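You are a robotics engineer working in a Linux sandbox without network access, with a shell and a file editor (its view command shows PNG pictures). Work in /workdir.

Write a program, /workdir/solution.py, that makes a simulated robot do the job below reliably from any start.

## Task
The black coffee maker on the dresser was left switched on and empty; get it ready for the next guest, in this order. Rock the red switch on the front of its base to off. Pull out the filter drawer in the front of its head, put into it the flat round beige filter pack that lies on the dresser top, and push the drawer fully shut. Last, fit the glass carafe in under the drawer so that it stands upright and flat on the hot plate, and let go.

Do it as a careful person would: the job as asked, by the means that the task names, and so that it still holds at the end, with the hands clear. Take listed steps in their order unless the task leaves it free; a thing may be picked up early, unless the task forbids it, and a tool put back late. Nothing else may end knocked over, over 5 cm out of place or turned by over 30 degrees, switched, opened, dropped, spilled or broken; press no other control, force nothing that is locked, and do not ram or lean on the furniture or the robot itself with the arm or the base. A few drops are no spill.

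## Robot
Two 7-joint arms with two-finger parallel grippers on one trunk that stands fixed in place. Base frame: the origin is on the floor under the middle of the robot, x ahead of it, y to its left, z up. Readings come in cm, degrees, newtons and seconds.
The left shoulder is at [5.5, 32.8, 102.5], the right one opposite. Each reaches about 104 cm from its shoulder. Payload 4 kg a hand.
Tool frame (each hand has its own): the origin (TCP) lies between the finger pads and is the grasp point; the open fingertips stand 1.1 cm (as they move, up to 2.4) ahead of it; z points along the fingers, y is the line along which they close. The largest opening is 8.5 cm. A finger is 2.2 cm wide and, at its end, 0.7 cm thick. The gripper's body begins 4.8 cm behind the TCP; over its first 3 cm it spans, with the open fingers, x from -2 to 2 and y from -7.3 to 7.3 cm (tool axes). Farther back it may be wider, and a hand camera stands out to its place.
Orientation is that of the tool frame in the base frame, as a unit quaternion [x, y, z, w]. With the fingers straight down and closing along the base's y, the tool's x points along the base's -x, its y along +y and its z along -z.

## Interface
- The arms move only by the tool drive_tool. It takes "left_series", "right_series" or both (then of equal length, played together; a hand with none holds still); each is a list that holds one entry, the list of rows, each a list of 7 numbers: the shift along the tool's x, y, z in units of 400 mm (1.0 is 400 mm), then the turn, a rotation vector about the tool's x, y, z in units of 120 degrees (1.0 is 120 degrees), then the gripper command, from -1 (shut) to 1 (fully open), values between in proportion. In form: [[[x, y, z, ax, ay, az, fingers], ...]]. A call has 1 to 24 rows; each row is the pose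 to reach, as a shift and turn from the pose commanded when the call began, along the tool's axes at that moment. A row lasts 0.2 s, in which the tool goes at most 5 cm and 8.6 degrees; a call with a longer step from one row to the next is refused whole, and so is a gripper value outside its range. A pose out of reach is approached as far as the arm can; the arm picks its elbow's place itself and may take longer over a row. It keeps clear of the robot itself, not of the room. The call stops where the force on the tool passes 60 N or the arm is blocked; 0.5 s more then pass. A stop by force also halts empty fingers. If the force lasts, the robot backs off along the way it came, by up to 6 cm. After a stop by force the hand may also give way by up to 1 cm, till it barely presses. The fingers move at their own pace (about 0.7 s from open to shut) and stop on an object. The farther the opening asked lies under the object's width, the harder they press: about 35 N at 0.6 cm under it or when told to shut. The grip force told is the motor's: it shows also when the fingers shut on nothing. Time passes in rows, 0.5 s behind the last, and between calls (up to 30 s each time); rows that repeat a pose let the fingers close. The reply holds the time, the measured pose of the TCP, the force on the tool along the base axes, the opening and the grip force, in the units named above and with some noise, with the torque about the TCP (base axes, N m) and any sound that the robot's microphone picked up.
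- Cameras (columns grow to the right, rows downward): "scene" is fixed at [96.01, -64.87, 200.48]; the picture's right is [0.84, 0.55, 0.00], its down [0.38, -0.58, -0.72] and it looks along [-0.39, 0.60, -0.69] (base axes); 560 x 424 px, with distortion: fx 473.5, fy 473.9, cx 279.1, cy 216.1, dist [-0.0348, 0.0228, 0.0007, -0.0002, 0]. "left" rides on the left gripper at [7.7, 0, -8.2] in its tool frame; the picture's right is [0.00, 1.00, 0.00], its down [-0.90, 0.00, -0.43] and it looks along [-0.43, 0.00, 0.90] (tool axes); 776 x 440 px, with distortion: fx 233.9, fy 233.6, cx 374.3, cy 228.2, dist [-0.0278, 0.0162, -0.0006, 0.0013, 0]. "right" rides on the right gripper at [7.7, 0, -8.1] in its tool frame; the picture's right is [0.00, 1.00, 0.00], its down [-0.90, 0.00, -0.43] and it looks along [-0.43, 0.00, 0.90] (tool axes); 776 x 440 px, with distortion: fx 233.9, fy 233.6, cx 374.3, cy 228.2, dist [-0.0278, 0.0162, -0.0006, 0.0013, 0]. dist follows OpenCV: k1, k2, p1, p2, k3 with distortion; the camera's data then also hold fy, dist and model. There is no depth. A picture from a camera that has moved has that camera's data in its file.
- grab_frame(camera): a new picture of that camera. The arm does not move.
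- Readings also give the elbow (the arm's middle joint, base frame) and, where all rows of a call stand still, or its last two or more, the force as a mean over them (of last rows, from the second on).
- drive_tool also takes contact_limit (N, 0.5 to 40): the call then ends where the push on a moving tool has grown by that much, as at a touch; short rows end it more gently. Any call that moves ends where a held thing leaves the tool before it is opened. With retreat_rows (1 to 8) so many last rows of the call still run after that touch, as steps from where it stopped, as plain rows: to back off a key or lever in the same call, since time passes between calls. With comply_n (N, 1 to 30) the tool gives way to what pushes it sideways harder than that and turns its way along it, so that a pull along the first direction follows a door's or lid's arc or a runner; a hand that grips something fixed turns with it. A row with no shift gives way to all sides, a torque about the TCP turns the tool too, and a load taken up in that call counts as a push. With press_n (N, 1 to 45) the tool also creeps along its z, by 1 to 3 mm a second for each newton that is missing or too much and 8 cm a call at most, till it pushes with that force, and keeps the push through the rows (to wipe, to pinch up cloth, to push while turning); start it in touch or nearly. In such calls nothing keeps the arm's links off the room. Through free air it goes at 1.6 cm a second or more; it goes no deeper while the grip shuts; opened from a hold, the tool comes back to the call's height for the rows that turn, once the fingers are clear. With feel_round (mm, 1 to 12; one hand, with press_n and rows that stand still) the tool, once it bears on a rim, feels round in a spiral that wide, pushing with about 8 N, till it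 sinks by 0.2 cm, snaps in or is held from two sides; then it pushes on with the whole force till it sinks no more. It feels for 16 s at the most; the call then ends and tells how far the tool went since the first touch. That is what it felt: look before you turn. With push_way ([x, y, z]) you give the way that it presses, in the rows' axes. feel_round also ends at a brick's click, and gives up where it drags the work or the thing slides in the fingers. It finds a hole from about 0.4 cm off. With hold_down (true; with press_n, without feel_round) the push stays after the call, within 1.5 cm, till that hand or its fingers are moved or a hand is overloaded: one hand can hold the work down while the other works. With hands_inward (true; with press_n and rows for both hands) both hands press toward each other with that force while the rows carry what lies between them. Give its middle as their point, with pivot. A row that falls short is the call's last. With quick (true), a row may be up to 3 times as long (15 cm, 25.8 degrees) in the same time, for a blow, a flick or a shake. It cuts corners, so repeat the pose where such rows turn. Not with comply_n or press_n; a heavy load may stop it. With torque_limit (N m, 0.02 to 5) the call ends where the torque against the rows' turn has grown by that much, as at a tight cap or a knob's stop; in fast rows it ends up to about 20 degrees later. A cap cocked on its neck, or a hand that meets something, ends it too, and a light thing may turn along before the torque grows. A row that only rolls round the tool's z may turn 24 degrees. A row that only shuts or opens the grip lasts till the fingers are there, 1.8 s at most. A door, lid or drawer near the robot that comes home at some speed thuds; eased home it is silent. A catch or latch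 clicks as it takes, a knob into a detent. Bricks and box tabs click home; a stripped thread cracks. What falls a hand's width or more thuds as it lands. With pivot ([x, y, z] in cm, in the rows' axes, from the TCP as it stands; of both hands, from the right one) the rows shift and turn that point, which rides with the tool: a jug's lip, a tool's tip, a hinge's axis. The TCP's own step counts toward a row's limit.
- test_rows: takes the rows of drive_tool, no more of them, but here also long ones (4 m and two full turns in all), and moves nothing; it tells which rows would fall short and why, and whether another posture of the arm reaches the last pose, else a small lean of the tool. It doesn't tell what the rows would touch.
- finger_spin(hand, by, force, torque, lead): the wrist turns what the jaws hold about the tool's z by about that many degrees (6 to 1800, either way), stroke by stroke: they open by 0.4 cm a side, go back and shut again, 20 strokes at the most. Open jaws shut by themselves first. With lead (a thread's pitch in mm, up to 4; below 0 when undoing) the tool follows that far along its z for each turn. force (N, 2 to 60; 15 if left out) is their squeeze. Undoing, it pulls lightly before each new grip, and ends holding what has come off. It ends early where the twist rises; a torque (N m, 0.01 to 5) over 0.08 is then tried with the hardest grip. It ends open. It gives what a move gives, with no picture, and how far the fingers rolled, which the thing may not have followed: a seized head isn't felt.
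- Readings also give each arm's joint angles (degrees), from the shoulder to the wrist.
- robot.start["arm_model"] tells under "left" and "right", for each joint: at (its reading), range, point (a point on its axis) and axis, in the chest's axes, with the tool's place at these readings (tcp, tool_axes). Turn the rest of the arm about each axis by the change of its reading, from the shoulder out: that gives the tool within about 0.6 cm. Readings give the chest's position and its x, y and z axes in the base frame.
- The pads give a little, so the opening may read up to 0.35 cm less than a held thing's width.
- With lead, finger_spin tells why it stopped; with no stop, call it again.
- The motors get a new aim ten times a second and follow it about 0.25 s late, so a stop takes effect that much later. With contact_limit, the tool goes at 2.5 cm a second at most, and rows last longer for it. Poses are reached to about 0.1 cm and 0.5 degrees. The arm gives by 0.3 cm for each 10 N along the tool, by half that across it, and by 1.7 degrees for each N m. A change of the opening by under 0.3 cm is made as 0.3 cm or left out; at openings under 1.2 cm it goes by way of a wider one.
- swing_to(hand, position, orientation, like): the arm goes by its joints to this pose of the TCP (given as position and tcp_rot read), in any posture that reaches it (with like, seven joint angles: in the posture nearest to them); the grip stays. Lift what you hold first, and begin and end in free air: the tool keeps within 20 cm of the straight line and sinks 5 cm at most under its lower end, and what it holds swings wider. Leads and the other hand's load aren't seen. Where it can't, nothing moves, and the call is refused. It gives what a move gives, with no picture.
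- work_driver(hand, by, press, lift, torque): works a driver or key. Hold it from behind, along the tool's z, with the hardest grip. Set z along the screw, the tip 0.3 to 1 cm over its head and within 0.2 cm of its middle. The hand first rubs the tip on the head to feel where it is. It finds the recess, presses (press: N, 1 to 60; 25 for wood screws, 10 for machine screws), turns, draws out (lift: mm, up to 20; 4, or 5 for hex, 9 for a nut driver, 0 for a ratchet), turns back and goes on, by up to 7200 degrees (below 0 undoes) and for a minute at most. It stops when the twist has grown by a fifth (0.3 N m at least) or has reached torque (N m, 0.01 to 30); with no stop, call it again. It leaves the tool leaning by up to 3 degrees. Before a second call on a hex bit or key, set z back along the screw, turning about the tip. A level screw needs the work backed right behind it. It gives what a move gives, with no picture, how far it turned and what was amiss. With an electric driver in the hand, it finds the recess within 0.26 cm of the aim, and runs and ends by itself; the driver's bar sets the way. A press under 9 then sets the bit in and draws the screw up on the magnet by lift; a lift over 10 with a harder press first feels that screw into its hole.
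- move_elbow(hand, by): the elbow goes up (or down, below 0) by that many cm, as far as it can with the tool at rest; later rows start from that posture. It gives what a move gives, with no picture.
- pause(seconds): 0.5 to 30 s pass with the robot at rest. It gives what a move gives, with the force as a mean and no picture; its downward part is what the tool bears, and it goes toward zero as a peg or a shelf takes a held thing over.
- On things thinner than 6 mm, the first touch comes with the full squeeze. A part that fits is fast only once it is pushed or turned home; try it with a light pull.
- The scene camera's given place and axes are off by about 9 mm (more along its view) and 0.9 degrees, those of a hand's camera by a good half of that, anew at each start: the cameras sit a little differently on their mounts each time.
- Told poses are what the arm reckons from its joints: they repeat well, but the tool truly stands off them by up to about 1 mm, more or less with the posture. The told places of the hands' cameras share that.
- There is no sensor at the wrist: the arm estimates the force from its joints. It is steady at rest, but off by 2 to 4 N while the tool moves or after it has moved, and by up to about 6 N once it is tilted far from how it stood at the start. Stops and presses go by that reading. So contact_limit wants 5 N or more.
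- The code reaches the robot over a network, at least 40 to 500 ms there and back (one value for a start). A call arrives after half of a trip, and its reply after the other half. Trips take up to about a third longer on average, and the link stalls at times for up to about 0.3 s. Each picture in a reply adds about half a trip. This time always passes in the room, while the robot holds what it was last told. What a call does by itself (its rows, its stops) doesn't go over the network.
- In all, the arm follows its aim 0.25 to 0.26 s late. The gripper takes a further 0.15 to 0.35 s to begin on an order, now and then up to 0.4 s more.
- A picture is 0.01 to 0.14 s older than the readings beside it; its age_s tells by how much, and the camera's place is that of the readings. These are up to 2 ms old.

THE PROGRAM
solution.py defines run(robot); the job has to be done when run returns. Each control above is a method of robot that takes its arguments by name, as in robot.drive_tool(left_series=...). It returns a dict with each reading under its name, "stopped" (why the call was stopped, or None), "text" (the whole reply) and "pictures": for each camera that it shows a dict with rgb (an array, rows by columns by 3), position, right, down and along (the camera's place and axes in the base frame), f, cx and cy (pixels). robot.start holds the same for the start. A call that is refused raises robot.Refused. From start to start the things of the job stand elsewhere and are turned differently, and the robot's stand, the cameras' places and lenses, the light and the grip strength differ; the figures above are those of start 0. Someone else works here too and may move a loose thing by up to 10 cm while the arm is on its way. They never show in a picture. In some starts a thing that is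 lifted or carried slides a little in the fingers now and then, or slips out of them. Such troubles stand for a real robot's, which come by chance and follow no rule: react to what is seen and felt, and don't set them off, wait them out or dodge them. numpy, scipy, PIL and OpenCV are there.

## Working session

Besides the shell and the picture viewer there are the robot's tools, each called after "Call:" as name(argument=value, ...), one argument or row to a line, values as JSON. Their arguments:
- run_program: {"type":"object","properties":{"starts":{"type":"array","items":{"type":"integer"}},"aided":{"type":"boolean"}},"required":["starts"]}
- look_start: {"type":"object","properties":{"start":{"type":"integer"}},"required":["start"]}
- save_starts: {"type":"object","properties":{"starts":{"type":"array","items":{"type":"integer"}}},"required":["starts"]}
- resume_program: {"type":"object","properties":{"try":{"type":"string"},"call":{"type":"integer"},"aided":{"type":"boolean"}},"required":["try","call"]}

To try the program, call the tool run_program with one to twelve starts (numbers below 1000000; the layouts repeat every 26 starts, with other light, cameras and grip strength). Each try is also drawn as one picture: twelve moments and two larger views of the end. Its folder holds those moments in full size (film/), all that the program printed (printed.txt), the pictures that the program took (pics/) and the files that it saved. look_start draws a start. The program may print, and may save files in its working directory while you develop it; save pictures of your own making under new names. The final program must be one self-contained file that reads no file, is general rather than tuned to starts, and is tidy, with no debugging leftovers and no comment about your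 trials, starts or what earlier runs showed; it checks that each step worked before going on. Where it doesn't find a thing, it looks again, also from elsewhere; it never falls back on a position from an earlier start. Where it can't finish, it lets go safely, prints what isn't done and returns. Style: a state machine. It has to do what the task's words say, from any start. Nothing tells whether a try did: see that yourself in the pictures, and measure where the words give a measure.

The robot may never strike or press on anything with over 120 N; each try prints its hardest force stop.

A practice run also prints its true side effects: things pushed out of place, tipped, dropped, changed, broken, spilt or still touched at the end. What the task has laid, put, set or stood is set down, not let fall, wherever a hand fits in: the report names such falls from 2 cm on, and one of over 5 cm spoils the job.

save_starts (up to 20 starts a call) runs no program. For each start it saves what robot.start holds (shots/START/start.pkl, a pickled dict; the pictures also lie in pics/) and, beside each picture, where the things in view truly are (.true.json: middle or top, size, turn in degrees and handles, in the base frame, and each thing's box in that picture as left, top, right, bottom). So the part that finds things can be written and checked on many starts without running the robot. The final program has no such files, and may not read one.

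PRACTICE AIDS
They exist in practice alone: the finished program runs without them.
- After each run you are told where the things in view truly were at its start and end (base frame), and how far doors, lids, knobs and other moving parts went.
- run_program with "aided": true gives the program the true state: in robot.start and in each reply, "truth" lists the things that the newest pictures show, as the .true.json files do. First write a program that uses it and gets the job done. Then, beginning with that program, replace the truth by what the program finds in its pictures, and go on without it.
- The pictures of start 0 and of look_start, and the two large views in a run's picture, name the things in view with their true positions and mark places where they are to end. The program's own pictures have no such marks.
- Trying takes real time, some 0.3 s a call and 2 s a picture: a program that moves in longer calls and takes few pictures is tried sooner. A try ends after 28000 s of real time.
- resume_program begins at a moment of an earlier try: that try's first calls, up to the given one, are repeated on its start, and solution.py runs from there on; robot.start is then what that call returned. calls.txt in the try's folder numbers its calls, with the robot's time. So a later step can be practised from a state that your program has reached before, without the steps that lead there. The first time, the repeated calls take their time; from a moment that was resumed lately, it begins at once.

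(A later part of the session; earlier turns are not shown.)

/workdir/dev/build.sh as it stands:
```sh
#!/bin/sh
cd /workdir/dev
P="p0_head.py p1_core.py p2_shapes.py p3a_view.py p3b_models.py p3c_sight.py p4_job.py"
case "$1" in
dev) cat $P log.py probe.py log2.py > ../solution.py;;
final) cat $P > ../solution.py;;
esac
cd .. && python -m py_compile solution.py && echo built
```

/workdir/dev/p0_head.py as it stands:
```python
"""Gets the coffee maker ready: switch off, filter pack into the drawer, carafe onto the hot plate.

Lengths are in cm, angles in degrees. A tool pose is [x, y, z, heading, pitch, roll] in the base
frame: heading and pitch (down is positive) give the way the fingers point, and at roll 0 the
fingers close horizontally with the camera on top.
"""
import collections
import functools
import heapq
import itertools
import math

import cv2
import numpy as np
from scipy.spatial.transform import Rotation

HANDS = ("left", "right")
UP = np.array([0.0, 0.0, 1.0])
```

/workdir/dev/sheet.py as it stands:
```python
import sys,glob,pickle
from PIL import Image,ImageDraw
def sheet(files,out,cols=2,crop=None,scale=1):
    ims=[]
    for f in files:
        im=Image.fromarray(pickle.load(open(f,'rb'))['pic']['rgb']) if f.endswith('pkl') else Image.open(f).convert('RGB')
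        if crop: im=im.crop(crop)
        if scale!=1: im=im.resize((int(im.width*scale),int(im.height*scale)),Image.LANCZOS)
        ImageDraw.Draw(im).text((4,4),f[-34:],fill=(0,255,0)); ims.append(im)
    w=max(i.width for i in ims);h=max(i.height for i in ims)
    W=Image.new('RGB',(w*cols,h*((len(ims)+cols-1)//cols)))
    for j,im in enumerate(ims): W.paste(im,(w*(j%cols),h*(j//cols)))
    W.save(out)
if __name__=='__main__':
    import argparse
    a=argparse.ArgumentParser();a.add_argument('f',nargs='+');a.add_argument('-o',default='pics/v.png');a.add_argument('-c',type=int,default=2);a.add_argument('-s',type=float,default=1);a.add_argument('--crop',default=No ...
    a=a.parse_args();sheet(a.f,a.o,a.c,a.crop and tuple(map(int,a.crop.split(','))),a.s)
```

Call:
run_program(
  starts=[52,53,54,55,56,57,58,59,60,61],
)

```text
start 52: the program ran to its end; ended at 288 s after 191 calls; force stops 0; side effects: none; picture: runs/031_start52/film.png
truly, at the start (base frame, cm): coffee maker switch middle [76.2, -2.5, 116.3], turned to 12.0 degrees (shut -12.0, open 12.0); coffee maker filter drawer middle [82.1, 1.5, 131.1], slid to 0.0 (shut 0.0, open 10.0); regular coffee filter pack middle [69.1, 7.7, 115.7], turned -153.0 degrees; coffee carafe middle [79.6, -25.9, 119.9], turned 51.0 degrees; coffee maker hot plate top [82.8, 1.5, 117.5], turned -90.0 degrees; top dresser drawer middle [72.3, 46.3, 90.7], slid to 0.0 (shut 0.0, open 35.2)
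truly, at the end (base frame, cm): coffee maker switch middle [76.2, -2.5, 116.2], turned to -12.0 degrees (shut -12.0, open 12.0); coffee maker filter drawer middle [82.2, 1.5, 131.1], slid to 0.0 (shut 0.0, open 10.0); coffee carafe middle [81.0, 1.4, 122.4], turned 0.0 degrees; coffee maker hot plate top [82.9, 1.5, 117.5], turned -90.0 degrees; television volume down key middle [81.4, 19.6, 138.0], slid to -0.0 (shut 0.0, open 0.2); television volume up key middle [81.4, 19.6, 135.0], slid to -0.0 (shut 0.0, open 0.2); television channel down key middle [81.4, 19.6, 132.0], slid to -0.0 (shut 0.0, open 0.2); television channel up key middle [81.4, 19.6, 129.0], slid to -0.0 (shut 0.0, open 0.2); television power key middle [81.4, 19.6, 126.0], slid to -0.0 (shut 0.0, open 0.2)
truly, parts that move: coffee maker switch turns from -12 (shut) to 12 (open) degrees: 12 at the start, -12 to 12 on the way, -12 at the end; coffee maker filter drawer slides from 0 (shut) to 100 (open) mm: 0 at the start, 0 to 100 on the way, 0 at the end; top dresser drawer slides from 0 (shut) to 352 (open) mm: 0 at the start, 0 to 0 on the way, 0 at the end; television volume down key slides from 0 (shut) to 2 (open) mm: -0 at the start, -0 to -0 on the way, -0 at the end; television volume up key slides from 0 (shut) to 2 (open) mm: -0 at the start, -0 to -0 on the way, -0 at the end; television channel down key slides from 0 (shut) to 2 (open) mm: -0 at the start, -0 to -0 on the way, -0 at the end; television channel up key slides from 0 (shut) to 2 (open) mm: -0 at the start, -0 to -0 on the way, -0 at the end; television power key slides from 0 (shut) to 2 (open) mm: -0 at the start, -0 to -0 on the way, -0 at the end
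The coffee maker is ready.

start 53: the program ran to its end; ended at 236 s after 169 calls; force stops 0; side effects: none; picture: runs/031_start53/film.png
truly, at the start (base frame, cm): coffee maker switch middle [76.2, -2.5, 116.3], turned to 12.0 degrees (shut -12.0, open 12.0); coffee maker filter drawer middle [82.1, 1.5, 131.1], slid to 0.0 (shut 0.0, open 10.0); regular coffee filter pack middle [65.5, 10.5, 115.7], turned 135.0 degrees; coffee carafe middle [74.7, -25.4, 119.9], turned 1.0 degrees; coffee maker hot plate top [82.8, 1.5, 117.5], turned -90.0 degrees; top dresser drawer middle [72.3, 46.3, 90.7], slid to 0.0 (shut 0.0, open 35.2)
truly, at the end (base frame, cm): coffee maker switch middle [76.6, -2.5, 116.2], turned to -12.0 degrees (shut -12.0, open 12.0); coffee maker filter drawer middle [82.6, 1.5, 131.1], slid to 0.0 (shut 0.0, open 10.0); coffee carafe middle [81.4, 1.4, 122.4], turned -2.0 degrees; coffee maker hot plate top [83.3, 1.5, 117.5], turned -90.0 degrees; television volume down key middle [81.4, 19.6, 138.0], slid to -0.0 (shut 0.0, open 0.2); television volume up key middle [81.4, 19.6, 135.0], slid to -0.0 (shut 0.0, open 0.2); television channel down key middle [81.4, 19.6, 132.0], slid to -0.0 (shut 0.0, open 0.2); television channel up key middle [81.4, 19.6, 129.0], slid to -0.0 (shut 0.0, open 0.2); television power key middle [81.4, 19.6, 126.0], slid to -0.0 (shut 0.0, open 0.2)
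truly, parts that move: coffee maker switch turns from -12 (shut) to 12 (open) degrees: 12 at the start, -12 to 12 on the way, -12 at the end; coffee maker filter drawer slides from 0 (shut) to 100 (open) mm: 0 at the start, 0 to 100 on the way, 0 at the end; top dresser drawer slides from 0 (shut) to 352 (open) mm: 0 at the start, 0 to 0 on the way, 0 at the end; television volume down key slides from 0 (shut) to 2 (open) mm: -0 at the start, -0 to -0 on the way, -0 at the end; television volume up key slides from 0 (shut) to 2 (open) mm: -0 at the start, -0 to -0 on the way, -0 at the end; television channel down key slides from 0 (shut) to 2 (open) mm: -0 at the start, -0 to -0 on the way, -0 at the end; television channel up key slides from 0 (shut) to 2 (open) mm: -0 at the start, -0 to -0 on the way, -0 at the end; television power key slides from 0 (shut) to 2 (open) mm: -0 at the start, -0 to -0 on the way, -0 at the end
The coffee maker is ready.

start 54: the program ran to its end; ended at 258 s after 173 calls; force stops 0; side effects: none; picture: runs/031_start54/film.png
truly, at the start (base frame, cm): coffee maker switch middle [71.2, 2.5, 116.3], turned to 12.0 degrees (shut -12.0, open 12.0); coffee maker filter drawer middle [77.1, 6.5, 131.1], slid to 0.0 (shut 0.0, open 10.0); regular coffee filter pack middle [60.2, 14.0, 115.7], turned -115.0 degrees; coffee carafe middle [78.0, -17.0, 119.9], turned -31.0 degrees; coffee maker hot plate top [77.8, 6.5, 117.5], turned -90.0 degrees; top dresser drawer middle [67.3, 51.3, 90.7], slid to 0.0 (shut 0.0, open 35.2); television power key middle [76.4, 24.6, 126.0], slid to -0.0 (shut 0.0, open 0.2); television channel up key middle [76.4, 24.6, 129.0], slid to -0.0 (shut 0.0, open 0.2); television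 channel down key middle [76.4, 24.6, 132.0], slid to -0.0 (shut 0.0, open 0.2)
truly, at the end (base frame, cm): coffee maker switch middle [71.3, 2.5, 116.2], turned to -12.0 degrees (shut -12.0, open 12.0); coffee maker filter drawer middle [77.3, 6.5, 131.1], slid to 0.0 (shut 0.0, open 10.0); coffee carafe middle [76.0, 6.4, 122.4], turned -1.0 degrees; television volume down key middle [76.4, 24.6, 138.0], slid to -0.0 (shut 0.0, open 0.2); television volume up key middle [76.4, 24.6, 135.0], slid to -0.0 (shut 0.0, open 0.2); television channel down key middle [76.4, 24.6, 132.0], slid to -0.0 (shut 0.0, open 0.2); television channel up key middle [76.4, 24.6, 129.0], slid to -0.0 (shut 0.0, open 0.2); television power key middle [76.4, 24.6, 126.0], slid to -0.0 (shut 0.0, open 0.2); television middle [77.0, 65.2, 142.2], turned -90.0 degrees
truly, parts that move: coffee maker switch turns from -12 (shut) to 12 (open) degrees: 12 at the start, -12 to 12 on the way, -12 at the end; coffee maker filter drawer slides from 0 (shut) to 100 (open) mm: 0 at the start, 0 to 100 on the way, 0 at the end; top dresser drawer slides from 0 (shut) to 352 (open) mm: 0 at the start, 0 to 0 on the way, 0 at the end; television power key slides from 0 (shut) to 2 (open) mm: -0 at the start, -0 to -0 on the way, -0 at the end; television channel up key slides from 0 (shut) to 2 (open) mm: -0 at the start, -0 to -0 on the way, -0 at the end; television channel down key slides from 0 (shut) to 2 (open) mm: -0 at the start, -0 to -0 on the way, -0 at the end; television volume down key slides from 0 (shut) to 2 (open) mm: -0 at the start, -0 to -0 on the way, -0 at the end; television volume up key slides from 0 (shut) to 2 (open) mm: -0 at the start, -0 to -0 on the way, -0 at the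 end
The coffee maker is ready.

start 55: the program ran to its end; ended at 296 s after 193 calls; force stops 0; side effects: none; picture: runs/031_start55/film.png
truly, at the start (base frame, cm): coffee maker switch middle [66.2, -2.5, 116.3], turned to 12.0 degrees (shut -12.0, open 12.0); coffee maker filter drawer middle [72.1, 1.5, 131.1], slid to 0.0 (shut 0.0, open 10.0); regular coffee filter pack middle [54.2, 11.3, 115.7], turned -132.0 degrees; coffee carafe middle [77.4, -14.8, 119.9], turned -83.0 degrees; coffee maker hot plate top [72.8, 1.5, 117.5], turned -90.0 degrees; top dresser drawer middle [62.3, 46.3, 90.7], slid to 0.0 (shut 0.0, open 35.2); television power key middle [71.4, 19.6, 126.0], slid to -0.0 (shut 0.0, open 0.2); television channel up key middle [71.4, 19.6, 129.0], slid to -0.0 (shut 0.0, open 0.2); television channel down key middle [71.4, 19.6, 132.0], slid to -0.0 (shut 0.0, open 0.2); television volume up key middle [71.4, 19.6, 135.0], slid to -0.0 (shut 0.0, open 0.2); television volume down key middle [71.4, 19.6, 138.0], slid to -0.0 (shut 0.0, open 0.2)
truly, at the end (base frame, cm): coffee maker switch middle [66.0, -2.5, 116.2], turned to -12.0 degrees (shut -12.0, open 12.0); coffee maker filter drawer middle [71.9, 1.5, 131.1], slid to 0.04 (shut 0.0, open 10.0); regular coffee filter pack middle [72.9, 1.4, 130.4], turned -154.0 degrees; coffee carafe middle [69.4, -18.5, 119.9], turned -85.0 degrees; coffee maker hot plate top [72.6, 1.5, 117.5], turned -90.0 degrees; television volume down key middle [71.4, 19.6, 138.0], slid to -0.0 (shut 0.0, open 0.2); television volume up key middle [71.4, 19.6, 135.0], slid to -0.0 (shut 0.0, open 0.2); television channel down key middle [71.4, 19.6, 132.0], slid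 to -0.0 (shut 0.0, open 0.2); television channel up key middle [71.4, 19.6, 129.0], slid to -0.0 (shut 0.0, open 0.2); television power key middle [71.4, 19.6, 126.0], slid to -0.0 (shut 0.0, open 0.2); television middle [72.0, 60.2, 142.2], turned -90.0 degrees
truly, parts that move: coffee maker switch turns from -12 (shut) to 12 (open) degrees: 12 at the start, -12 to 12 on the way, -12 at the end; coffee maker filter drawer slides from 0 (shut) to 100 (open) mm: 0 at the start, 0 to 100 on the way, 0.4 at the end; top dresser drawer slides from 0 (shut) to 352 (open) mm: 0 at the start, 0 to 0 on the way, 0 at the end; television power key slides from 0 (shut) to 2 (open) mm: -0 at the start, -0 to -0 on the way, -0 at the end; television channel up key slides from 0 (shut) to 2 (open) mm: -0 at the start, -0 to -0 on the way, -0 at the end; television channel down key slides from 0 (shut) to 2 (open) mm: -0 at the start, -0 to -0 on the way, -0 at the end; television volume up key slides from 0 (shut) to 2 (open) mm: -0 at the start, -0 to -0 on the way, -0 at the end; television volume down key slides from 0 (shut) to 2 (open) mm: -0 at the start, -0 to -0 on the way, -0 at the end
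fit_carafe: the carafe hangs too far askew in the fingers
set_carafe_aside: the carafe hangs too far askew in the fingers
shift_carafe: no hand has room to take the carafe
shift_carafe: no hand has room to take the carafe
shift_carafe: no hand has room to take the carafe
shift_carafe: no hand has room to take the carafe
shift_carafe: no hand has room to take the carafe
shift_carafe: no hand has room to take the carafe
shift_carafe: no hand has room to take the carafe
Not done: stand the carafe on the hot plate

start 56: the program ran to its end; ended at 330 s after 219 calls; force stops 0; side effects: none; picture: runs/031_start56/film.png
truly, at the start (base frame, cm): coffee maker switch middle [66.2, 2.5, 116.3], turned to 12.0 degrees (shut -12.0, open 12.0); coffee maker filter drawer middle [72.1, 6.5, 131.1], slid to 0.0 (shut 0.0, open 10.0); regular coffee filter pack middle [55.8, 14.5, 115.7], turned 149.0 degrees; coffee carafe middle [70.7, -27.6, 119.9], turned 78.0 degrees; coffee maker hot plate top [72.8, 6.5, 117.5], turned -90.0 degrees; television power key middle [71.4, 24.6, 126.0], slid to -0.0 (shut 0.0, open 0.2); top dresser drawer middle [62.3, 51.3, 90.7], slid to 0.0 (shut 0.0, open 35.2); television channel up key middle [71.4, 24.6, 129.0], slid to -0.0 (shut 0.0, open 0.2); television channel down key middle [71.4, 24.6, 132.0], slid to -0.0 (shut 0.0, open 0.2); television volume up key middle [71.4, 24.6, 135.0], slid to -0.0 (shut 0.0, open 0.2); television volume down key middle [71.4, 24.6, 138.0], slid to -0.0 (shut 0.0, open 0.2)
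truly, at the end (base frame, cm): coffee maker switch middle [66.2, 2.4, 116.2], turned to -12.0 degrees (shut -12.0, open 12.0); coffee maker filter drawer middle [72.2, 6.4, 131.1], slid to 0.0 (shut 0.0, open 10.0); coffee carafe middle [70.7, 6.4, 122.4], turned 0.0 degrees; coffee maker hot plate top [72.9, 6.4, 117.5], turned -90.0 degrees; television volume down key middle [71.4, 24.6, 138.0], slid to -0.0 (shut 0.0, open 0.2); television volume up key middle [71.4, 24.6, 135.0], slid to -0.0 (shut 0.0, open 0.2); television channel down key middle [71.4, 24.6, 132.0], slid to -0.0 (shut 0.0, open 0.2); television channel up key middle [71.4, 24.6, 129.0], slid to -0.0 (shut 0.0, open 0.2); television power key middle [71.4, 24.6, 126.0], slid to -0.0 (shut 0.0, open 0.2); television middle [72.0, 65.2, 142.2], turned -90.0 degrees
truly, parts that move: coffee maker switch turns from -12 (shut) to 12 (open) degrees: 12 at the start, -12 to 12 on the way, -12 at the end; coffee maker filter drawer slides from 0 (shut) to 100 (open) mm: 0 at the start, 0 to 100 on the way, 0 at the end; television power key slides from 0 (shut) to 2 (open) mm: -0 at the start, -0 to -0 on the way, -0 at the end; top dresser drawer slides from 0 (shut) to 352 (open) mm: 0 at the start, 0 to 0 on the way, 0 at the end; television channel up key slides from 0 (shut) to 2 (open) mm: -0 at the start, -0 to -0 on the way, -0 at the end; television channel down key slides from 0 (shut) to 2 (open) mm: -0 at the start, -0 to -0 on the way, -0 at the end; television volume up key slides from 0 (shut) to 2 (open) mm: -0 at the start, -0 to -0 on the way, -0 at the end; television volume down key slides from 0 (shut) to 2 (open) mm: -0 at the start, -0 to -0 on the way, -0 at the end
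The coffee maker is ready.

start 57: the program ran to its end; ended at 270 s after 189 calls; force stops 0; side effects: none; picture: runs/031_start57/film.png
truly, at the start (base frame, cm): coffee maker switch middle [76.2, 7.5, 116.3], turned to 12.0 degrees (shut -12.0, open 12.0); coffee maker filter drawer middle [82.1, 11.5, 131.1], slid to 0.0 (shut 0.0, open 10.0); regular coffee filter pack middle [65.2, 15.7, 115.7], turned 104.0 degrees; coffee carafe middle [62.7, -8.7, 119.9], turned -123.0 degrees; coffee maker hot plate top [82.8, 11.5, 117.5], turned -90.0 degrees
truly, at the end (base frame, cm): coffee maker switch middle [76.2, 7.4, 116.2], turned to -12.0 degrees (shut -12.0, open 12.0); coffee maker filter drawer middle [82.1, 11.4, 131.1], slid to 0.0 (shut 0.0, open 10.0); coffee carafe middle [81.4, 12.5, 122.4], turned -31.0 degrees; coffee maker hot plate top [82.8, 11.4, 117.5], turned -90.0 degrees; television volume down key middle [81.4, 29.6, 138.0], slid to -0.0 (shut 0.0, open 0.2); television volume up key middle [81.4, 29.6, 135.0], slid to -0.0 (shut 0.0, open 0.2); television channel down key middle [81.4, 29.6, 132.0], slid to -0.0 (shut 0.0, open 0.2); television channel up key middle [81.4, 29.6, 129.0], slid to -0.0 (shut 0.0, open 0.2); television power key middle [81.4, 29.6, 126.0], slid to -0.0 (shut 0.0, open 0.2)
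truly, parts that move: coffee maker switch turns from -12 (shut) to 12 (open) degrees: 12 at the start, -12 to 12 on the way, -12 at the end; coffee maker filter drawer slides from 0 (shut) to 100 (open) mm: 0 at the start, 0 to 100 on the way, 0 at the end; television volume down key slides from 0 (shut) to 2 (open) mm: -0 at the start, -0 to -0 on the way, -0 at the end; television volume up key slides from 0 (shut) to 2 (open) mm: -0 at the start, -0 to -0 on the way, -0 at the end; television channel down key slides from 0 (shut) to 2 (open) mm: -0 at the start, -0 to -0 on the way, -0 at the end; television channel up key slides from 0 (shut) to 2 (open) mm: -0 at the start, -0 to -0 on the way, -0 at the end; television power key slides from 0 (shut) to 2 (open) mm: -0 at the start, -0 to -0 on the way, -0 at the end
The coffee maker is ready.

start 58: the program ran to its end; ended at 331 s after 218 calls; force stops 0; side effects: none; picture: runs/031_start58/film.png
truly, at the start (base frame, cm): coffee maker switch middle [76.2, -2.5, 116.3], turned to 12.0 degrees (shut -12.0, open 12.0); coffee maker filter drawer middle [82.1, 1.5, 131.1], slid to 0.0 (shut 0.0, open 10.0); regular coffee filter pack middle [67.1, 6.8, 115.7], turned 72.0 degrees; coffee carafe middle [63.8, -10.5, 119.9], turned 109.0 degrees; coffee maker hot plate top [82.8, 1.5, 117.5], turned -90.0 degrees; top dresser drawer middle [72.3, 46.3, 90.7], slid to 0.0 (shut 0.0, open 35.2)
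truly, at the end (base frame, cm): coffee maker switch middle [76.3, -2.5, 116.2], turned to -12.0 degrees (shut -12.0, open 12.0); coffee maker filter drawer middle [82.4, 1.4, 131.1], slid to 0.0 (shut 0.0, open 10.0); coffee carafe middle [81.1, 1.0, 122.4], turned 15.0 degrees; coffee maker hot plate top [83.0, 1.4, 117.5], turned -91.0 degrees; television volume down key middle [81.4, 19.6, 138.0], slid to -0.0 (shut 0.0, open 0.2); television volume up key middle [81.4, 19.6, 135.0], slid to -0.0 (shut 0.0, open 0.2); television channel down key middle [81.4, 19.6, 132.0], slid to -0.0 (shut 0.0, open 0.2); television channel up key middle [81.4, 19.6, 129.0], slid to -0.0 (shut 0.0, open 0.2); television power key middle [81.4, 19.6, 126.0], slid to -0.0 (shut 0.0, open 0.2)
truly, parts that move: coffee maker switch turns from -12 (shut) to 12 (open) degrees: 12 at the start, -12 to 12 on the way, -12 at the end; coffee maker filter drawer slides from 0 (shut) to 100 (open) mm: 0 at the start, 0 to 100 on the way, 0 at the end; top dresser drawer slides from 0 (shut) to 352 (open) mm: 0 at the start, 0 to 0 on the way, 0 at the end; television volume down key slides from 0 (shut) to 2 (open) mm: -0 at the start, -0 to -0 on the way, -0 at the end; television volume up key slides from 0 (shut) to 2 (open) mm: -0 at the start, -0 to -0 on the way, -0 at the end; television channel down key slides from 0 (shut) to 2 (open) mm: -0 at the start, -0 to -0 on the way, -0 at the end; television channel up key slides from 0 (shut) to 2 (open) mm: -0 at the start, -0 to -0 on the way, -0 at the end; television power key slides from 0 (shut) to 2 (open) mm: -0 at the start, -0 to -0 on the way, -0 at the end
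The coffee maker is ready.

start 59: the program ran to its end; ended at 286 s after 188 calls; force stops 0; side effects: none; picture: runs/031_start59/film.png
truly, at the start (base frame, cm): coffee maker switch middle [71.2, 2.5, 116.3], turned to 12.0 degrees (shut -12.0, open 12.0); coffee maker filter drawer middle [77.1, 6.5, 131.1], slid to 0.0 (shut 0.0, open 10.0); regular coffee filter pack middle [59.4, 17.0, 115.7], turned 16.0 degrees; coffee carafe middle [63.2, -16.3, 119.9], turned -105.0 degrees; coffee maker hot plate top [77.8, 6.5, 117.5], turned -90.0 degrees; top dresser drawer middle [67.3, 51.3, 90.7], slid to 0.0 (shut 0.0, open 35.2)
truly, at the end (base frame, cm): coffee maker switch middle [70.8, 2.5, 116.2], turned to -12.0 degrees (shut -12.0, open 12.0); coffee maker filter drawer middle [76.8, 6.5, 131.1], slid to 0.0 (shut 0.0, open 10.0); coffee carafe middle [75.7, 6.5, 122.4], turned -1.0 degrees; coffee maker hot plate top [77.5, 6.5, 117.5], turned -90.0 degrees; television volume down key middle [76.4, 24.6, 138.0], slid to -0.0 (shut 0.0, open 0.2); television volume up key middle [76.4, 24.6, 135.0], slid to -0.0 (shut 0.0, open 0.2); television channel down key middle [76.4, 24.6, 132.0], slid to -0.0 (shut 0.0, open 0.2); television channel up key middle [76.4, 24.6, 129.0], slid to -0.0 (shut 0.0, open 0.2); television power key middle [76.4, 24.6, 126.0], slid to -0.0 (shut 0.0, open 0.2); television middle [77.0, 65.2, 142.2], turned -90.0 degrees
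truly, parts that move: coffee maker switch turns from -12 (shut) to 12 (open) degrees: 12 at the start, -12 to 12 on the way, -12 at the end; coffee maker filter drawer slides from 0 (shut) to 100 (open) mm: 0 at the start, 0 to 100 on the way, 0 at the end; top dresser drawer slides from 0 (shut) to 352 (open) mm: 0 at the start, 0 to 0 on the way, 0 at the end; television volume down key slides from 0 (shut) to 2 (open) mm: -0 at the start, -0 to -0 on the way, -0 at the end; television volume up key slides from 0 (shut) to 2 (open) mm: -0 at the start, -0 to -0 on the way, -0 at the end; television channel down key slides from 0 (shut) to 2 (open) mm: -0 at the start, -0 to -0 on the way, -0 at the end; television channel up key slides from 0 (shut) to 2 (open) mm: -0 at the start, -0 to -0 on the way, -0 at the end; television power key slides from 0 (shut) to 2 (open) mm: -0 at the start, -0 to -0 on the way, -0 at the end
The coffee maker is ready.

start 60: the program ran to its end; ended at 251 s after 163 calls; force stops 0; side effects: none; picture: runs/031_start60/film.png
truly, at the start (base frame, cm): coffee maker switch middle [71.2, -2.5, 116.3], turned to 12.0 degrees (shut -12.0, open 12.0); coffee maker filter drawer middle [77.1, 1.5, 131.1], slid to 0.0 (shut 0.0, open 10.0); regular coffee filter pack middle [64.1, 5.5, 115.7], turned 6.0 degrees; coffee carafe middle [59.1, -15.7, 119.9], turned -53.0 degrees; coffee maker hot plate top [77.8, 1.5, 117.5], turned -90.0 degrees; top dresser drawer middle [67.3, 46.3, 90.7], slid to 0.0 (shut 0.0, open 35.2); television power key middle [76.4, 19.6, 126.0], slid to -0.0 (shut 0.0, open 0.2); television channel up key middle [76.4, 19.6, 129.0], slid to -0.0 (shut 0.0, open 0.2)
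truly, at the end (base frame, cm): coffee maker switch middle [71.2, -2.5, 116.2], turned to -12.0 degrees (shut -12.0, open 12.0); coffee maker filter drawer middle [77.2, 1.5, 131.1], slid to 0.0 (shut 0.0, open 10.0); coffee carafe middle [76.2, 1.6, 122.4], turned 0.0 degrees; coffee maker hot plate top [77.9, 1.5, 117.5], turned -90.0 degrees; television volume down key middle [76.4, 19.6, 138.0], slid to -0.0 (shut 0.0, open 0.2); television volume up key middle [76.4, 19.6, 135.0], slid to -0.0 (shut 0.0, open 0.2); television channel down key middle [76.4, 19.6, 132.0], slid to -0.0 (shut 0.0, open 0.2); television channel up key middle [76.4, 19.6, 129.0], slid to -0.0 (shut 0.0, open 0.2); television power key middle [76.4, 19.6, 126.0], slid to -0.0 (shut 0.0, open 0.2); television middle [77.0, 60.2, 142.2], turned -90.0 degrees
truly, parts that move: coffee maker switch turns from -12 (shut) to 12 (open) degrees: 12 at the start, -12 to 12 on the way, -12 at the end; coffee maker filter drawer slides from 0 (shut) to 100 (open) mm: 0 at the start, 0 to 100 on the way, 0 at the end; top dresser drawer slides from 0 (shut) to 352 (open) mm: 0 at the start, 0 to 0 on the way, 0 at the end; television power key slides from 0 (shut) to 2 (open) mm: -0 at the start, -0 to -0 on the way, -0 at the end; television channel up key slides from 0 (shut) to 2 (open) mm: -0 at the start, -0 to -0 on the way, -0 at the end; television volume down key slides from 0 (shut) to 2 (open) mm: -0 at the start, -0 to -0 on the way, -0 at the end; television volume up key slides from 0 (shut) to 2 (open) mm: -0 at the start, -0 to -0 on the way, -0 at the end; television channel down key slides from 0 (shut) to 2 (open) mm: -0 at the start, -0 to -0 on the way, -0 at the end
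The coffee maker is ready.

start 61: the program ran to its end; ended at 392 s after 262 calls; force stops 0; side effects: none; picture: runs/031_start61/film.png
truly, at the start (base frame, cm): coffee maker switch middle [66.2, 7.5, 116.3], turned to 12.0 degrees (shut -12.0, open 12.0); coffee maker filter drawer middle [72.1, 11.5, 131.1], slid to 0.0 (shut 0.0, open 10.0); regular coffee filter pack middle [59.4, 15.0, 115.7], turned 111.0 degrees; coffee carafe middle [51.4, -1.3, 119.9], turned 97.0 degrees; coffee maker hot plate top [72.8, 11.5, 117.5], turned -90.0 degrees; top dresser drawer middle [62.3, 56.3, 90.7], slid to 0.0 (shut 0.0, open 35.2); television volume down key middle [71.4, 29.6, 138.0], slid to -0.0 (shut 0.0, open 0.2)
truly, at the end (base frame, cm): coffee maker switch middle [66.3, 7.1, 116.2], turned to -12.0 degrees (shut -12.0, open 12.0); coffee maker filter drawer middle [72.3, 11.1, 131.1], slid to 0.0 (shut 0.0, open 10.0); coffee carafe middle [71.1, 10.9, 122.4], turned 0.0 degrees; coffee maker hot plate top [73.0, 11.1, 117.5], turned -90.0 degrees; television volume down key middle [71.4, 29.6, 138.0], slid to -0.0 (shut 0.0, open 0.2); television volume up key middle [71.4, 29.6, 135.0], slid to -0.0 (shut 0.0, open 0.2); television channel down key middle [71.4, 29.6, 132.0], slid to -0.0 (shut 0.0, open 0.2); television channel up key middle [71.4, 29.6, 129.0], slid to -0.0 (shut 0.0, open 0.2); television power key middle [71.4, 29.6, 126.0], slid to -0.0 (shut 0.0, open 0.2); television middle [72.0, 70.2, 142.2], turned -90.0 degrees
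truly, parts that move: coffee maker switch turns from -12 (shut) to 12 (open) degrees: 12 at the start, -12 to 12 on the way, -12 at the end; coffee maker filter drawer slides from 0 (shut) to 100 (open) mm: 0 at the start, 0 to 100 on the way, 0 at the end; top dresser drawer slides from 0 (shut) to 352 (open) mm: 0 at the start, 0 to 0 on the way, 0 at the end; television volume down key slides from 0 (shut) to 2 (open) mm: -0 at the start, -0 to -0 on the way, -0 at the end; television volume up key slides from 0 (shut) to 2 (open) mm: -0 at the start, -0 to -0 on the way, -0 at the end; television channel down key slides from 0 (shut) to 2 (open) mm: -0 at the start, -0 to -0 on the way, -0 at the end; television channel up key slides from 0 (shut) to 2 (open) mm: -0 at the start, -0 to -0 on the way, -0 at the end; television power key slides from 0 (shut) to 2 (open) mm: -0 at the start, -0 to -0 on the way, -0 at the end
The coffee maker is ready.
```

View /workdir/runs/031_start55/film.png

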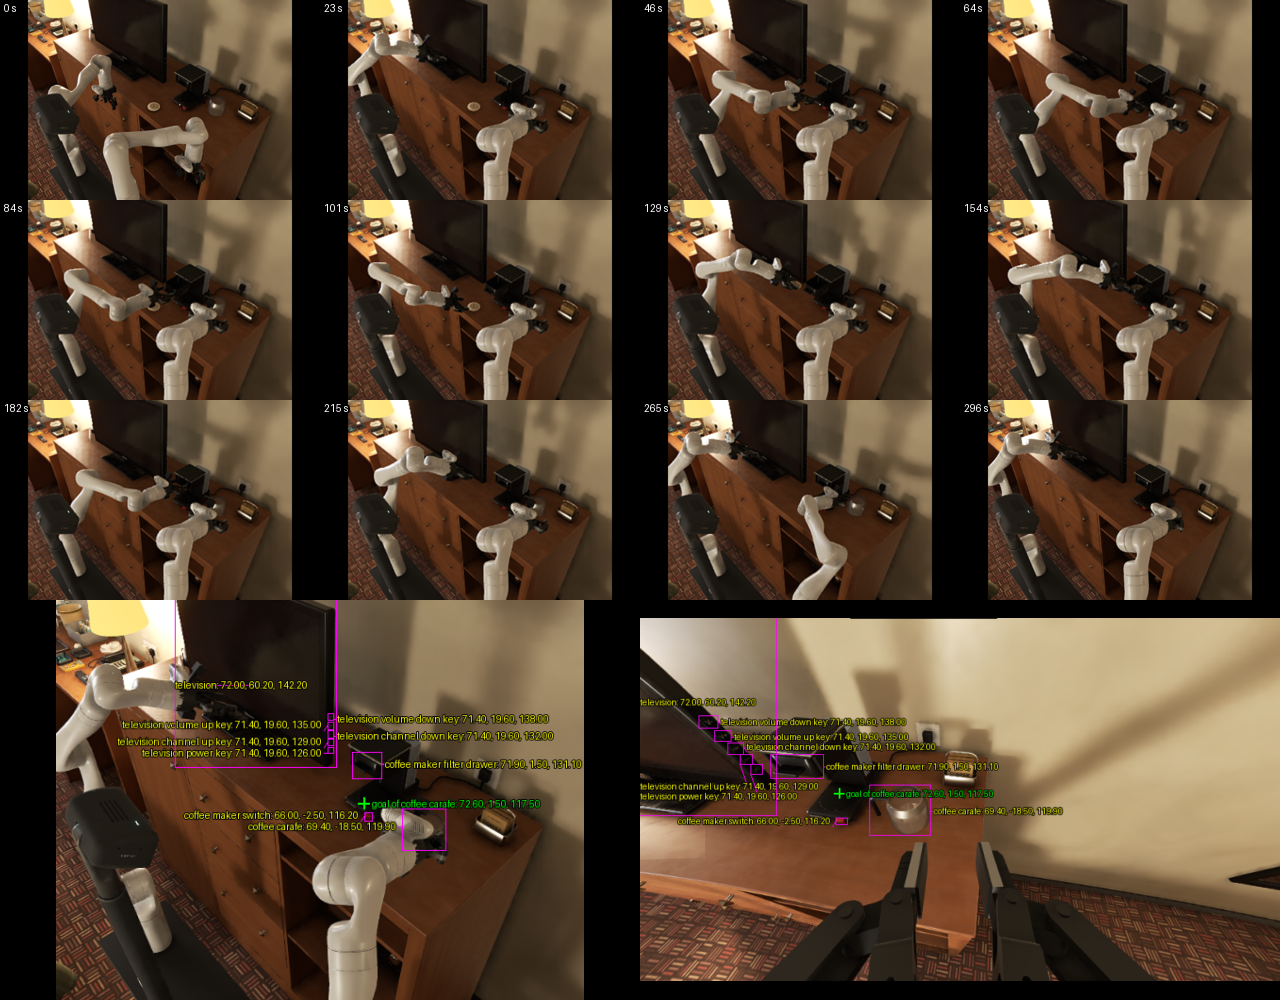

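```bash
cd /workdir && cp solution.py dev/solution_final_031.py; tail -50 runs/031_start55/calls.txt | cut -c1-150; ls runs/031_start55/pics | tail -30
```

```text
144 228.1 s grab_frame
145 230.3 s drive_tool
146 232.0 s move_elbow
147 233.3 s drive_tool
148 234.7 s move_elbow
149 236.1 s drive_tool
150 237.6 s drive_tool
151 238.9 s drive_tool
152 239.2 s grab_frame
153 241.3 s drive_tool
154 242.7 s drive_tool
155 244.2 s drive_tool
156 244.4 s grab_frame
157 247.3 s drive_tool
158 248.9 s drive_tool
159 250.3 s move_elbow
160 251.8 s drive_tool
161 253.1 s drive_tool
162 254.3 s drive_tool
163 254.5 s grab_frame
164 256.3 s drive_tool
165 256.6 s grab_frame
166 258.9 s drive_tool
167 260.9 s drive_tool
168 262.6 s drive_tool
169 262.9 s grab_frame
170 263.4 s grab_frame
171 265.3 s drive_tool
172 267.1 s drive_tool
173 268.8 s drive_tool
174 269.1 s grab_frame
175 271.0 s drive_tool
176 272.8 s drive_tool
177 274.2 s drive_tool
178 275.7 s drive_tool
179 277.2 s drive_tool
180 278.8 s drive_tool
181 280.3 s drive_tool
182 281.6 s move_elbow
183 283.1 s drive_tool
184 284.4 s move_elbow
185 285.6 s swing_to
186 287.0 s drive_tool
187 288.5 s drive_tool
188 289.9 s drive_tool
189 291.1 s drive_tool
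190 292.1 s swing_to
191 293.5 s drive_tool
192 294.8 s drive_tool
193 296.0 s drive_tool
125_left.json
125_left.png
130_left.json
130_left.png
132_left.json
132_left.png
134_left.json
134_left.png
149_left.json
149_left.png
150_left.json
150_left.png
160_left.json
160_left.png
174_right.json
174_right.png
183_right.json
183_right.png
187_right.json
187_right.png
195_right.json
195_right.png
197_right.json
197_right.png
201_right.json
201_right.png
202_right.json
202_right.png
207_right.json
207_right.png
```

```bash
cd /workdir && dev/build.sh dev && cd runs/031_start55/pics && python ../../../dev/sheet.py 187_right.png 195_right.png 197_right.png 201_right.png 202_right.png 207_right.png -c 2; ls /workdir/pics/v.png
```

```text
built
/workdir/pics/v.pngTraceback (most recent call last):
  File "/workdir/runs/031_start55/pics/../../../dev/sheet.py", line 17, in <module>
    a=a.parse_args();sheet(a.f,a.o,a.c,a.crop and tuple(map(int,a.crop.split(','))),a.s)
                     ~~~~~^^^^^^^^^^^^^^^^^^^^^^^^^^^^^^^^^^^^^^^^^^^^^^^^^^^^^^^^^^^^^^
  File "/workdir/runs/031_start55/pics/../../../dev/sheet.py", line 13, in sheet
    W.save(out)
    ~~~~~~^^^^^
    fp = builtins.open(filename, "w+b")
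FileNotFoundError: [Errno 2] No such file or directory: 'pics/v.png'
```

Call:
run_program(
  starts=[55],
  aided=true,
)

```text
start 55: the program ran to its end; ended at 314 s after 207 calls; force stops 0; side effects: none; picture: runs/032_start55/film.png
truly, at the start (base frame, cm): coffee maker switch middle [66.2, -2.5, 116.3], turned to 12.0 degrees (shut -12.0, open 12.0); coffee maker filter drawer middle [72.1, 1.5, 131.1], slid to 0.0 (shut 0.0, open 10.0); regular coffee filter pack middle [54.2, 11.3, 115.7], turned -132.0 degrees; coffee carafe middle [77.4, -14.8, 119.9], turned -83.0 degrees; coffee maker hot plate top [72.8, 1.5, 117.5], turned -90.0 degrees; top dresser drawer middle [62.3, 46.3, 90.7], slid to 0.0 (shut 0.0, open 35.2); television power key middle [71.4, 19.6, 126.0], slid to -0.0 (shut 0.0, open 0.2); television channel up key middle [71.4, 19.6, 129.0], slid to -0.0 (shut 0.0, open 0.2); television channel down key middle [71.4, 19.6, 132.0], slid to -0.0 (shut 0.0, open 0.2); television volume up key middle [71.4, 19.6, 135.0], slid to -0.0 (shut 0.0, open 0.2); television volume down key middle [71.4, 19.6, 138.0], slid to -0.0 (shut 0.0, open 0.2)
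truly, at the end (base frame, cm): coffee maker switch middle [66.6, -2.5, 116.2], turned to -12.0 degrees (shut -12.0, open 12.0); coffee maker filter drawer middle [72.6, 1.4, 131.1], slid to 0.0 (shut 0.0, open 10.0); regular coffee filter pack middle [73.9, 1.4, 130.4], turned -168.0 degrees; coffee carafe middle [77.4, -14.2, 119.9], turned -82.0 degrees; coffee maker hot plate top [73.3, 1.4, 117.5], turned -90.0 degrees; television volume down key middle [71.4, 19.6, 138.0], slid to -0.0 (shut 0.0, open 0.2); television volume up key middle [71.4, 19.6, 135.0], slid to -0.0 (shut 0.0, open 0.2); television channel down key middle [71.4, 19.6, 132.0], slid to -0.0 (shut 0.0, open 0.2); television channel up key middle [71.4, 19.6, 129.0], slid to -0.0 (shut 0.0, open 0.2); television power key middle [71.4, 19.6, 126.0], slid to -0.0 (shut 0.0, open 0.2); television middle [72.0, 60.2, 142.2], turned -90.0 degrees
truly, parts that move: coffee maker switch turns from -12 (shut) to 12 (open) degrees: 12 at the start, -12 to 12 on the way, -12 at the end; coffee maker filter drawer slides from 0 (shut) to 100 (open) mm: 0 at the start, 0 to 100 on the way, 0 at the end; top dresser drawer slides from 0 (shut) to 352 (open) mm: 0 at the start, 0 to 0 on the way, 0 at the end; television power key slides from 0 (shut) to 2 (open) mm: -0 at the start, -0 to -0 on the way, -0 at the end; television channel up key slides from 0 (shut) to 2 (open) mm: -0 at the start, -0 to -0 on the way, -0 at the end; television channel down key slides from 0 (shut) to 2 (open) mm: -0 at the start, -0 to -0 on the way, -0 at the end; television volume up key slides from 0 (shut) to 2 (open) mm: -0 at the start, -0 to -0 on the way, -0 at the end; television volume down key slides from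 0 (shut) to 2 (open) mm: -0 at the start, -0 to -0 on the way, -0 at the end
fit_carafe: the carafe hangs too far askew in the fingers
set_carafe_aside: the carafe hangs too far askew in the fingers
fit_carafe: the carafe hangs too far askew in the fingers
set_carafe_aside: the carafe hangs too far askew in the fingers
shift_carafe: no hand has room to take the carafe
shift_carafe: no hand has room to take the carafe
shift_carafe: no hand has room to take the carafe
shift_carafe: no hand has room to take the carafe
shift_carafe: no hand has room to take the carafe
shift_carafe: no hand has room to take the carafe
shift_carafe: no hand has room to take the carafe
Not done: stand the carafe on the hot plate
```

```bash
cd /workdir && n=$(grep -n "close_in" runs/032_start55/log.txt | tail -1 | cut -d: -f1); grep -n "fit_carafe\|take_carafe\|PRINT" runs/032_start55/log.txt | head -5 | cut -c1-80;  awk '/LOOK.*calibrate +r/{f=1} f' runs/032_start55/log.txt | cut -c1-215 | tail -75 | head -66
```

```text
224:r 255.0 close_in<take_carafe   [72.25, -8.32, 122.47, -2.51, 21.85, -0.15] F
228:r 257.6 take_carafe<fit_carafe [75.38, -8.41, 121.14, -2.51, 21.85, -0.15] F
229:r 259.4 grip<take_carafe       [75.41, -8.56, 121.36, -2.91, 21.83, -0.97] F
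230:r 261.1 take_carafe<fit_carafe [75.38, -8.39, 122.82, -2.34, 22.18, 0.28] F[
234:PRINT fit_carafe: the carafe hangs too far askew in the fingers
   ERR M [-0.10 -0.09  0.03 -0.17] C [-0.10 -0.10  0.04  0.37]
r 255.0 close_in<take_carafe   [72.25, -8.32, 122.47, -2.51, 21.85, -0.15] F[-1.9, -2.6, 0.4] g3.36/0 q[-2, 35, -65, 82, 100, 64, -87] e[29, -35, 137] 
LOOK 29 close_in       r 0.3s q m0.00 c0.79 h0.71 p0.16 seen cg lamp None out 0.00 M[73.20  1.31 115.03 -0.17] C[ 4.40 -18.23  0.00 -82.50]
TRUTH close_in maker [ 73.3   1.4 115. ] 0.0 0 sw -12.0 dr 0.0 pack [ 0.6  0.  14.7] 0 car [  4.35 -18.26   0.  ] -83.0 0
   ERR M [-0.10 -0.09  0.03 -0.17] C [-0.11 -0.07  0.03  0.32]
r 257.6 take_carafe<fit_carafe [75.38, -8.41, 121.14, -2.51, 21.85, -0.15] F[-2.2, -1.4, 0.3] g3.36/0 q[-2, 38, -64, 78, 103, 63, -85] e[32, -35, 136] 
r 259.4 grip<take_carafe       [75.41, -8.56, 121.36, -2.91, 21.83, -0.97] F[-2.2, -1.9, 1.6] g1.20/35 q[-1, 38, -64, 78, 102, 63, -84] e[32, -34, 136] 
r 261.1 take_carafe<fit_carafe [75.38, -8.39, 122.82, -2.34, 22.18, 0.28] F[-1.4, -1.9, -3.4] g1.16/34 q[-2, 38, -64, 76, 100, 63, -82] e[31, -34, 136] 
LOOK 30 draw_carafe_out r 0.2s q c0.76 m0.00 seen c lamp None out 0.00 M[73.20  1.31 115.03 -0.17] C[ 4.30 -17.89  1.20 -83.24] lean 2.5 hang [-5.16  8.14  4.70]
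TRUTH draw_carafe_out maker [ 73.3   1.4 115. ] 0.0 0 sw -12.0 dr 0.0 pack [ 0.6  0.  14.7] 0 car [  4.25 -18.16   1.3 ] -83.0 3
   ERR M [-0.10 -0.09  0.03 -0.17] C [-0.12  0.17 -0.06 -0.41]
PRINT fit_carafe: the carafe hangs too far askew in the fingers
LOOK 31 draw_carafe_out r 0.2s q c0.76 m0.00 seen c lamp None out 0.00 M[73.20  1.31 115.03 -0.17] C[ 4.29 -17.86  1.21 -83.18] lean 2.6 hang [-5.15  8.11  4.69]
TRUTH draw_carafe_out maker [ 73.3   1.4 115. ] 0.0 0 sw -12.0 dr 0.0 pack [ 0.6  0.  14.7] 0 car [  4.25 -18.16   1.3 ] -83.0 3
   ERR M [-0.10 -0.09  0.03 -0.17] C [-0.12  0.20 -0.06 -0.35]
PRINT set_carafe_aside: the carafe hangs too far askew in the fingers
r 263.9 feel<let_go            [75.42, -8.4, 121.65, -2.44, 22.11, -0.23] F[-2.0, 0.1, -1.6] g1.20/35 q[-2, 38, -64, 77, 102, 63, -84] e[32, -35, 136] stopped in row 5 (right hand): the force on the tool changed by 
r 266.4 grip<release           [75.42, -8.42, 121.58, -2.44, 22.11, -0.23] F[-1.5, -0.7, -0.8] g3.21/0 q[-2, 38, -64, 77, 102, 63, -84] e[32, -35, 136] 
r 268.1 let_go<attempt         [69.83, -8.17, 123.81, -2.54, 22.1, -0.33] F[-1.6, -1.0, 0.0] g3.21/0 q[-3, 32, -66, 83, 98, 65, -86] e[28, -35, 139] 
LOOK 32 search         r 0.4s q m0.00 c0.81 h0.77 p0.15 seen cg lamp None out 0.00 M[73.20  1.31 115.03 -0.17] C[ 4.45 -17.96  0.00 -82.15]
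TRUTH search maker [ 73.3   1.4 115. ] 0.0 0 sw -12.0 dr 0.0 pack [ 0.6  0.  14.7] 0 car [  4.35 -17.96   0.  ] -83.0 0
   ERR M [-0.10 -0.09  0.03 -0.17] C [-0.06 -0.10  0.03  0.68]
r 270.4 grip<travel            [69.85, -8.15, 123.79, -2.44, 22.11, -0.23] F[-1.6, -1.0, 0.1] g3.49/0 q[-3, 32, -66, 83, 98, 65, -86] e[28, -35, 139] 
r 271.6 travel<close_in        [69.85, -7.93, 123.37, -2.13, 22.02, 0.49] F[-1.7, -1.0, 1.4] g3.49/0 q[-3, 32, -66, 84, 98, 65, -88] e[28, -35, 139] 
LOOK 33 close_in       r 0.4s q m0.00 c0.80 h0.75 p0.14 seen cg lamp None out 0.00 M[73.20  1.31 115.03 -0.17] C[ 4.42 -17.95  0.00 -82.04]
TRUTH close_in maker [ 73.3   1.4 115. ] 0.0 0 sw -12.0 dr 0.0 pack [ 0.6  0.  14.7] 0 car [  4.35 -17.96   0.  ] -83.0 0
   ERR M [-0.10 -0.09  0.03 -0.17] C [-0.09 -0.09  0.04  0.79]
r 273.7 close_in<take_carafe   [72.21, -8.04, 122.46, -2.13, 22.12, 0.49] F[-1.7, -1.0, 1.0] g3.49/0 q[-2, 35, -66, 81, 100, 64, -87] e[30, -35, 137] 
LOOK 34 close_in       r 0.3s q m0.00 c0.80 h0.76 p0.15 seen cg lamp None out 0.00 M[73.20  1.31 115.03 -0.17] C[ 4.40 -17.95  0.00 -82.25]
TRUTH close_in maker [ 73.3   1.4 115. ] 0.0 0 sw -12.0 dr 0.0 pack [ 0.6  0.  14.7] 0 car [  4.35 -17.96   0.  ] -83.0 0
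   ERR M [-0.10 -0.09  0.03 -0.17] C [-0.11 -0.08  0.04  0.58]
r 276.3 take_carafe<fit_carafe [75.38, -8.2, 121.14, -2.13, 22.12, 0.49] F[-2.2, -2.2, -0.5] g3.49/0 q[-1, 38, -64, 78, 102, 62, -86] e[32, -35, 136] 
r 278.0 grip<take_carafe       [75.33, -8.26, 121.35, -2.88, 21.68, -0.8] F[-1.4, -2.9, 1.6] g1.20/36 q[-1, 38, -63, 78, 102, 63, -85] e[32, -34, 136] 
r 279.8 take_carafe<fit_carafe [75.42, -8.13, 122.85, -2.3, 22.02, 0.46] F[-1.4, -2.3, -2.4] g1.20/35 q[-1, 38, -64, 76, 100, 62, -83] e[31, -34, 136] 
LOOK 35 draw_carafe_out r 0.2s q c0.78 m0.00 seen c lamp None out 0.00 M[73.20  1.31 115.03 -0.17] C[ 4.44 -17.50  1.31 -82.24] lean 2.9 hang [-5.03  8.02  4.74]
TRUTH draw_carafe_out maker [ 73.3   1.4 115. ] 0.0 0 sw -12.0 dr 0.0 pack [ 0.6  0.  14.7] 0 car [  4.35 -17.86   1.3 ] -83.0 3
   ERR M [-0.10 -0.09  0.03 -0.17] C [-0.07  0.26  0.05  0.58]
PRINT fit_carafe: the carafe hangs too far askew in the fingers
LOOK 36 draw_carafe_out r 0.2s q c0.77 m0.00 seen c lamp None out 0.00 M[73.20  1.31 115.03 -0.17] C[ 4.40 -17.58  1.25 -82.74] lean 2.7 hang [-5.10  8.10  4.73]
TRUTH draw_carafe_out maker [ 73.3   1.4 115. ] 0.0 0 sw -12.0 dr 0.0 pack [ 0.6  0.  14.7] 0 car [  4.35 -17.86   1.3 ] -83.0 3
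   ERR M [-0.10 -0.09  0.03 -0.17] C [-0.11  0.19 -0.01  0.09]
PRINT set_carafe_aside: the carafe hangs too far askew in the fingers
r 282.6 feel<let_go            [75.42, -8.13, 121.65, -2.44, 21.85, -0.22] F[0.2, -2.2, -1.2] g1.20/35 q[-1, 38, -64, 77, 102, 63, -85] e[32, -34, 136] stopped in row 5 (right hand): the force on the tool changed by
r 284.4 grip<release           [75.42, -8.1, 121.68, -2.44, 22.18, 0.18] F[0.5, -1.6, -0.4] g3.16/0 q[-1, 38, -64, 77, 102, 63, -84] e[32, -34, 136] 
r 286.1 let_go<attempt         [69.83, -7.96, 123.95, -2.44, 22.18, 0.18] F[-0.1, -2.3, -1.0] g3.16/0 q[-3, 32, -67, 83, 98, 66, -86] e[28, -35, 138] 
LOOK 37 search         r 0.4s q m0.00 c0.81 h0.76 p0.14 seen cg lamp None out 0.00 M[73.20  1.31 115.03 -0.17] C[ 4.49 -17.62  0.00 -81.79]
TRUTH search maker [ 73.3   1.4 115. ] 0.0 0 sw -12.0 dr 0.0 pack [ 0.6  0.  14.7] 0 car [  4.39 -17.66   0.  ] -82.0 0
   ERR M [-0.10 -0.09  0.03 -0.17] C [-0.06 -0.06  0.03  0.03]
PRINT shift_carafe: no hand has room to take the carafe
r 288.5 grip<release           [69.83, -7.94, 123.98, -2.44, 22.18, 0.18] F[-0.2, -2.3, -0.9] g3.16/0 q[-3, 32, -67, 83, 98, 66, -86] e[28, -35, 138] 
PRINT shift_carafe: no hand has room to take the carafe
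r 290.0 grip<release           [69.83, -7.94, 123.98, -2.44, 22.18, 0.18] F[-0.2, -2.3, -0.9] g3.16/0 q[-3, 32, -67, 83, 98, 66, -86] e[28, -35, 138] 
PRINT shift_carafe: no hand has room to take the carafe
r 291.5 grip<release           [69.83, -7.95, 123.98, -2.44, 22.18, 0.18] F[-0.2, -2.4, -0.9] g3.16/0 q[-3, 32, -67, 83, 98, 66, -86] e[28, -35, 138] 
r 293.0 travel<rest            [64.88, -13.26, 128.45, -0.21, 22.59, 0.21] F[0.5, 0.5, -0.8] g3.16/0 q[-22, 22, -78, 89, 86, 58, -79] e[19, -40, 142] 
r 294.4 mind_elbow<travel      [64.98, -13.34, 128.43, -0.03, 22.59, 0.24] F[-2.0, 0.3, 0.2] g3.16/0 q[-24, 28, -87, 89, 92, 66, -79] e[23, -42, 140] 
r 295.9 travel<rest            [60.02, -18.72, 132.94, 2.59, 23.24, 0.53] F[-0.9, -1.1, -1.1] g3.16/0 q[-49, 26, -111, 91, 84, 65, -69] e[17, -47, 140] 
r 297.5 travel<rest            [55.14, -24.15, 137.38, 4.95, 24.01, 0.31] F[-0.2, -0.7, -0.8] g3.16/0 q[-63, 32, -131, 89, 80, 72, -57] e[14, -53, 138] 
r 299.0 travel<rest            [50.25, -29.51, 141.91, 7.46, 24.35, 0.37] F[-0.7, 0.0, -0.7] g3.16/0 q[-70, 37, -146, 84, 77, 82, -46] e[13, -57, 136] 
r 300.6 travel<rest            [45.41, -34.95, 146.37, 9.88, 24.89, 0.35] F[-0.9, 0.2, -1.6] g3.16/0 q[-76, 39, -156, 75, 73, 90, -34] e[11, -59, 135] 
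r 301.9 mind_elbow<travel      [45.43, -34.92, 146.35, 9.71, 24.89, 0.32] F[-1.6, -1.6, -0.7] g3.16/0 q[-84, 37, -154, 75, 65, 84, -31] e[7, -58, 136] 
r 303.1 swing<unwind           [45.53, -34.79, 146.45, 10.2, 24.99, 0.27] F[-1.6, -1.6, 0.5] g3.16/0 q[-89, 35, -152, 74, 60, 80, -28] e[5, -57, 137] 
PRINT shift_carafe: no hand has room to take the carafe
r 304.6 grip<release           [45.54, -34.84, 146.44, 10.2, 24.99, 0.27] F[-1.2, -2.1, 0.6] g3.16/0 q[-89, 36, -152, 74, 60, 80, -28] e[5, -57, 137] 
PRINT shift_carafe: no hand has room to take the carafe
r 306.0 grip<release           [45.54, -34.84, 146.44, 10.2, 24.99, 0.27] F[-1.2, -2.1, 0.7] g3.16/0 q[-89, 36, -152, 74, 60, 80, -28] e[5, -57, 137] 
```

```bash
cd /workdir && P=runs/031_start55/pics; python dev/sheet.py $P/187_right.png $P/195_right.png $P/197_right.png $P/201_right.png $P/202_right.png $P/207_right.png -c 2
```

```text
(no output)
```

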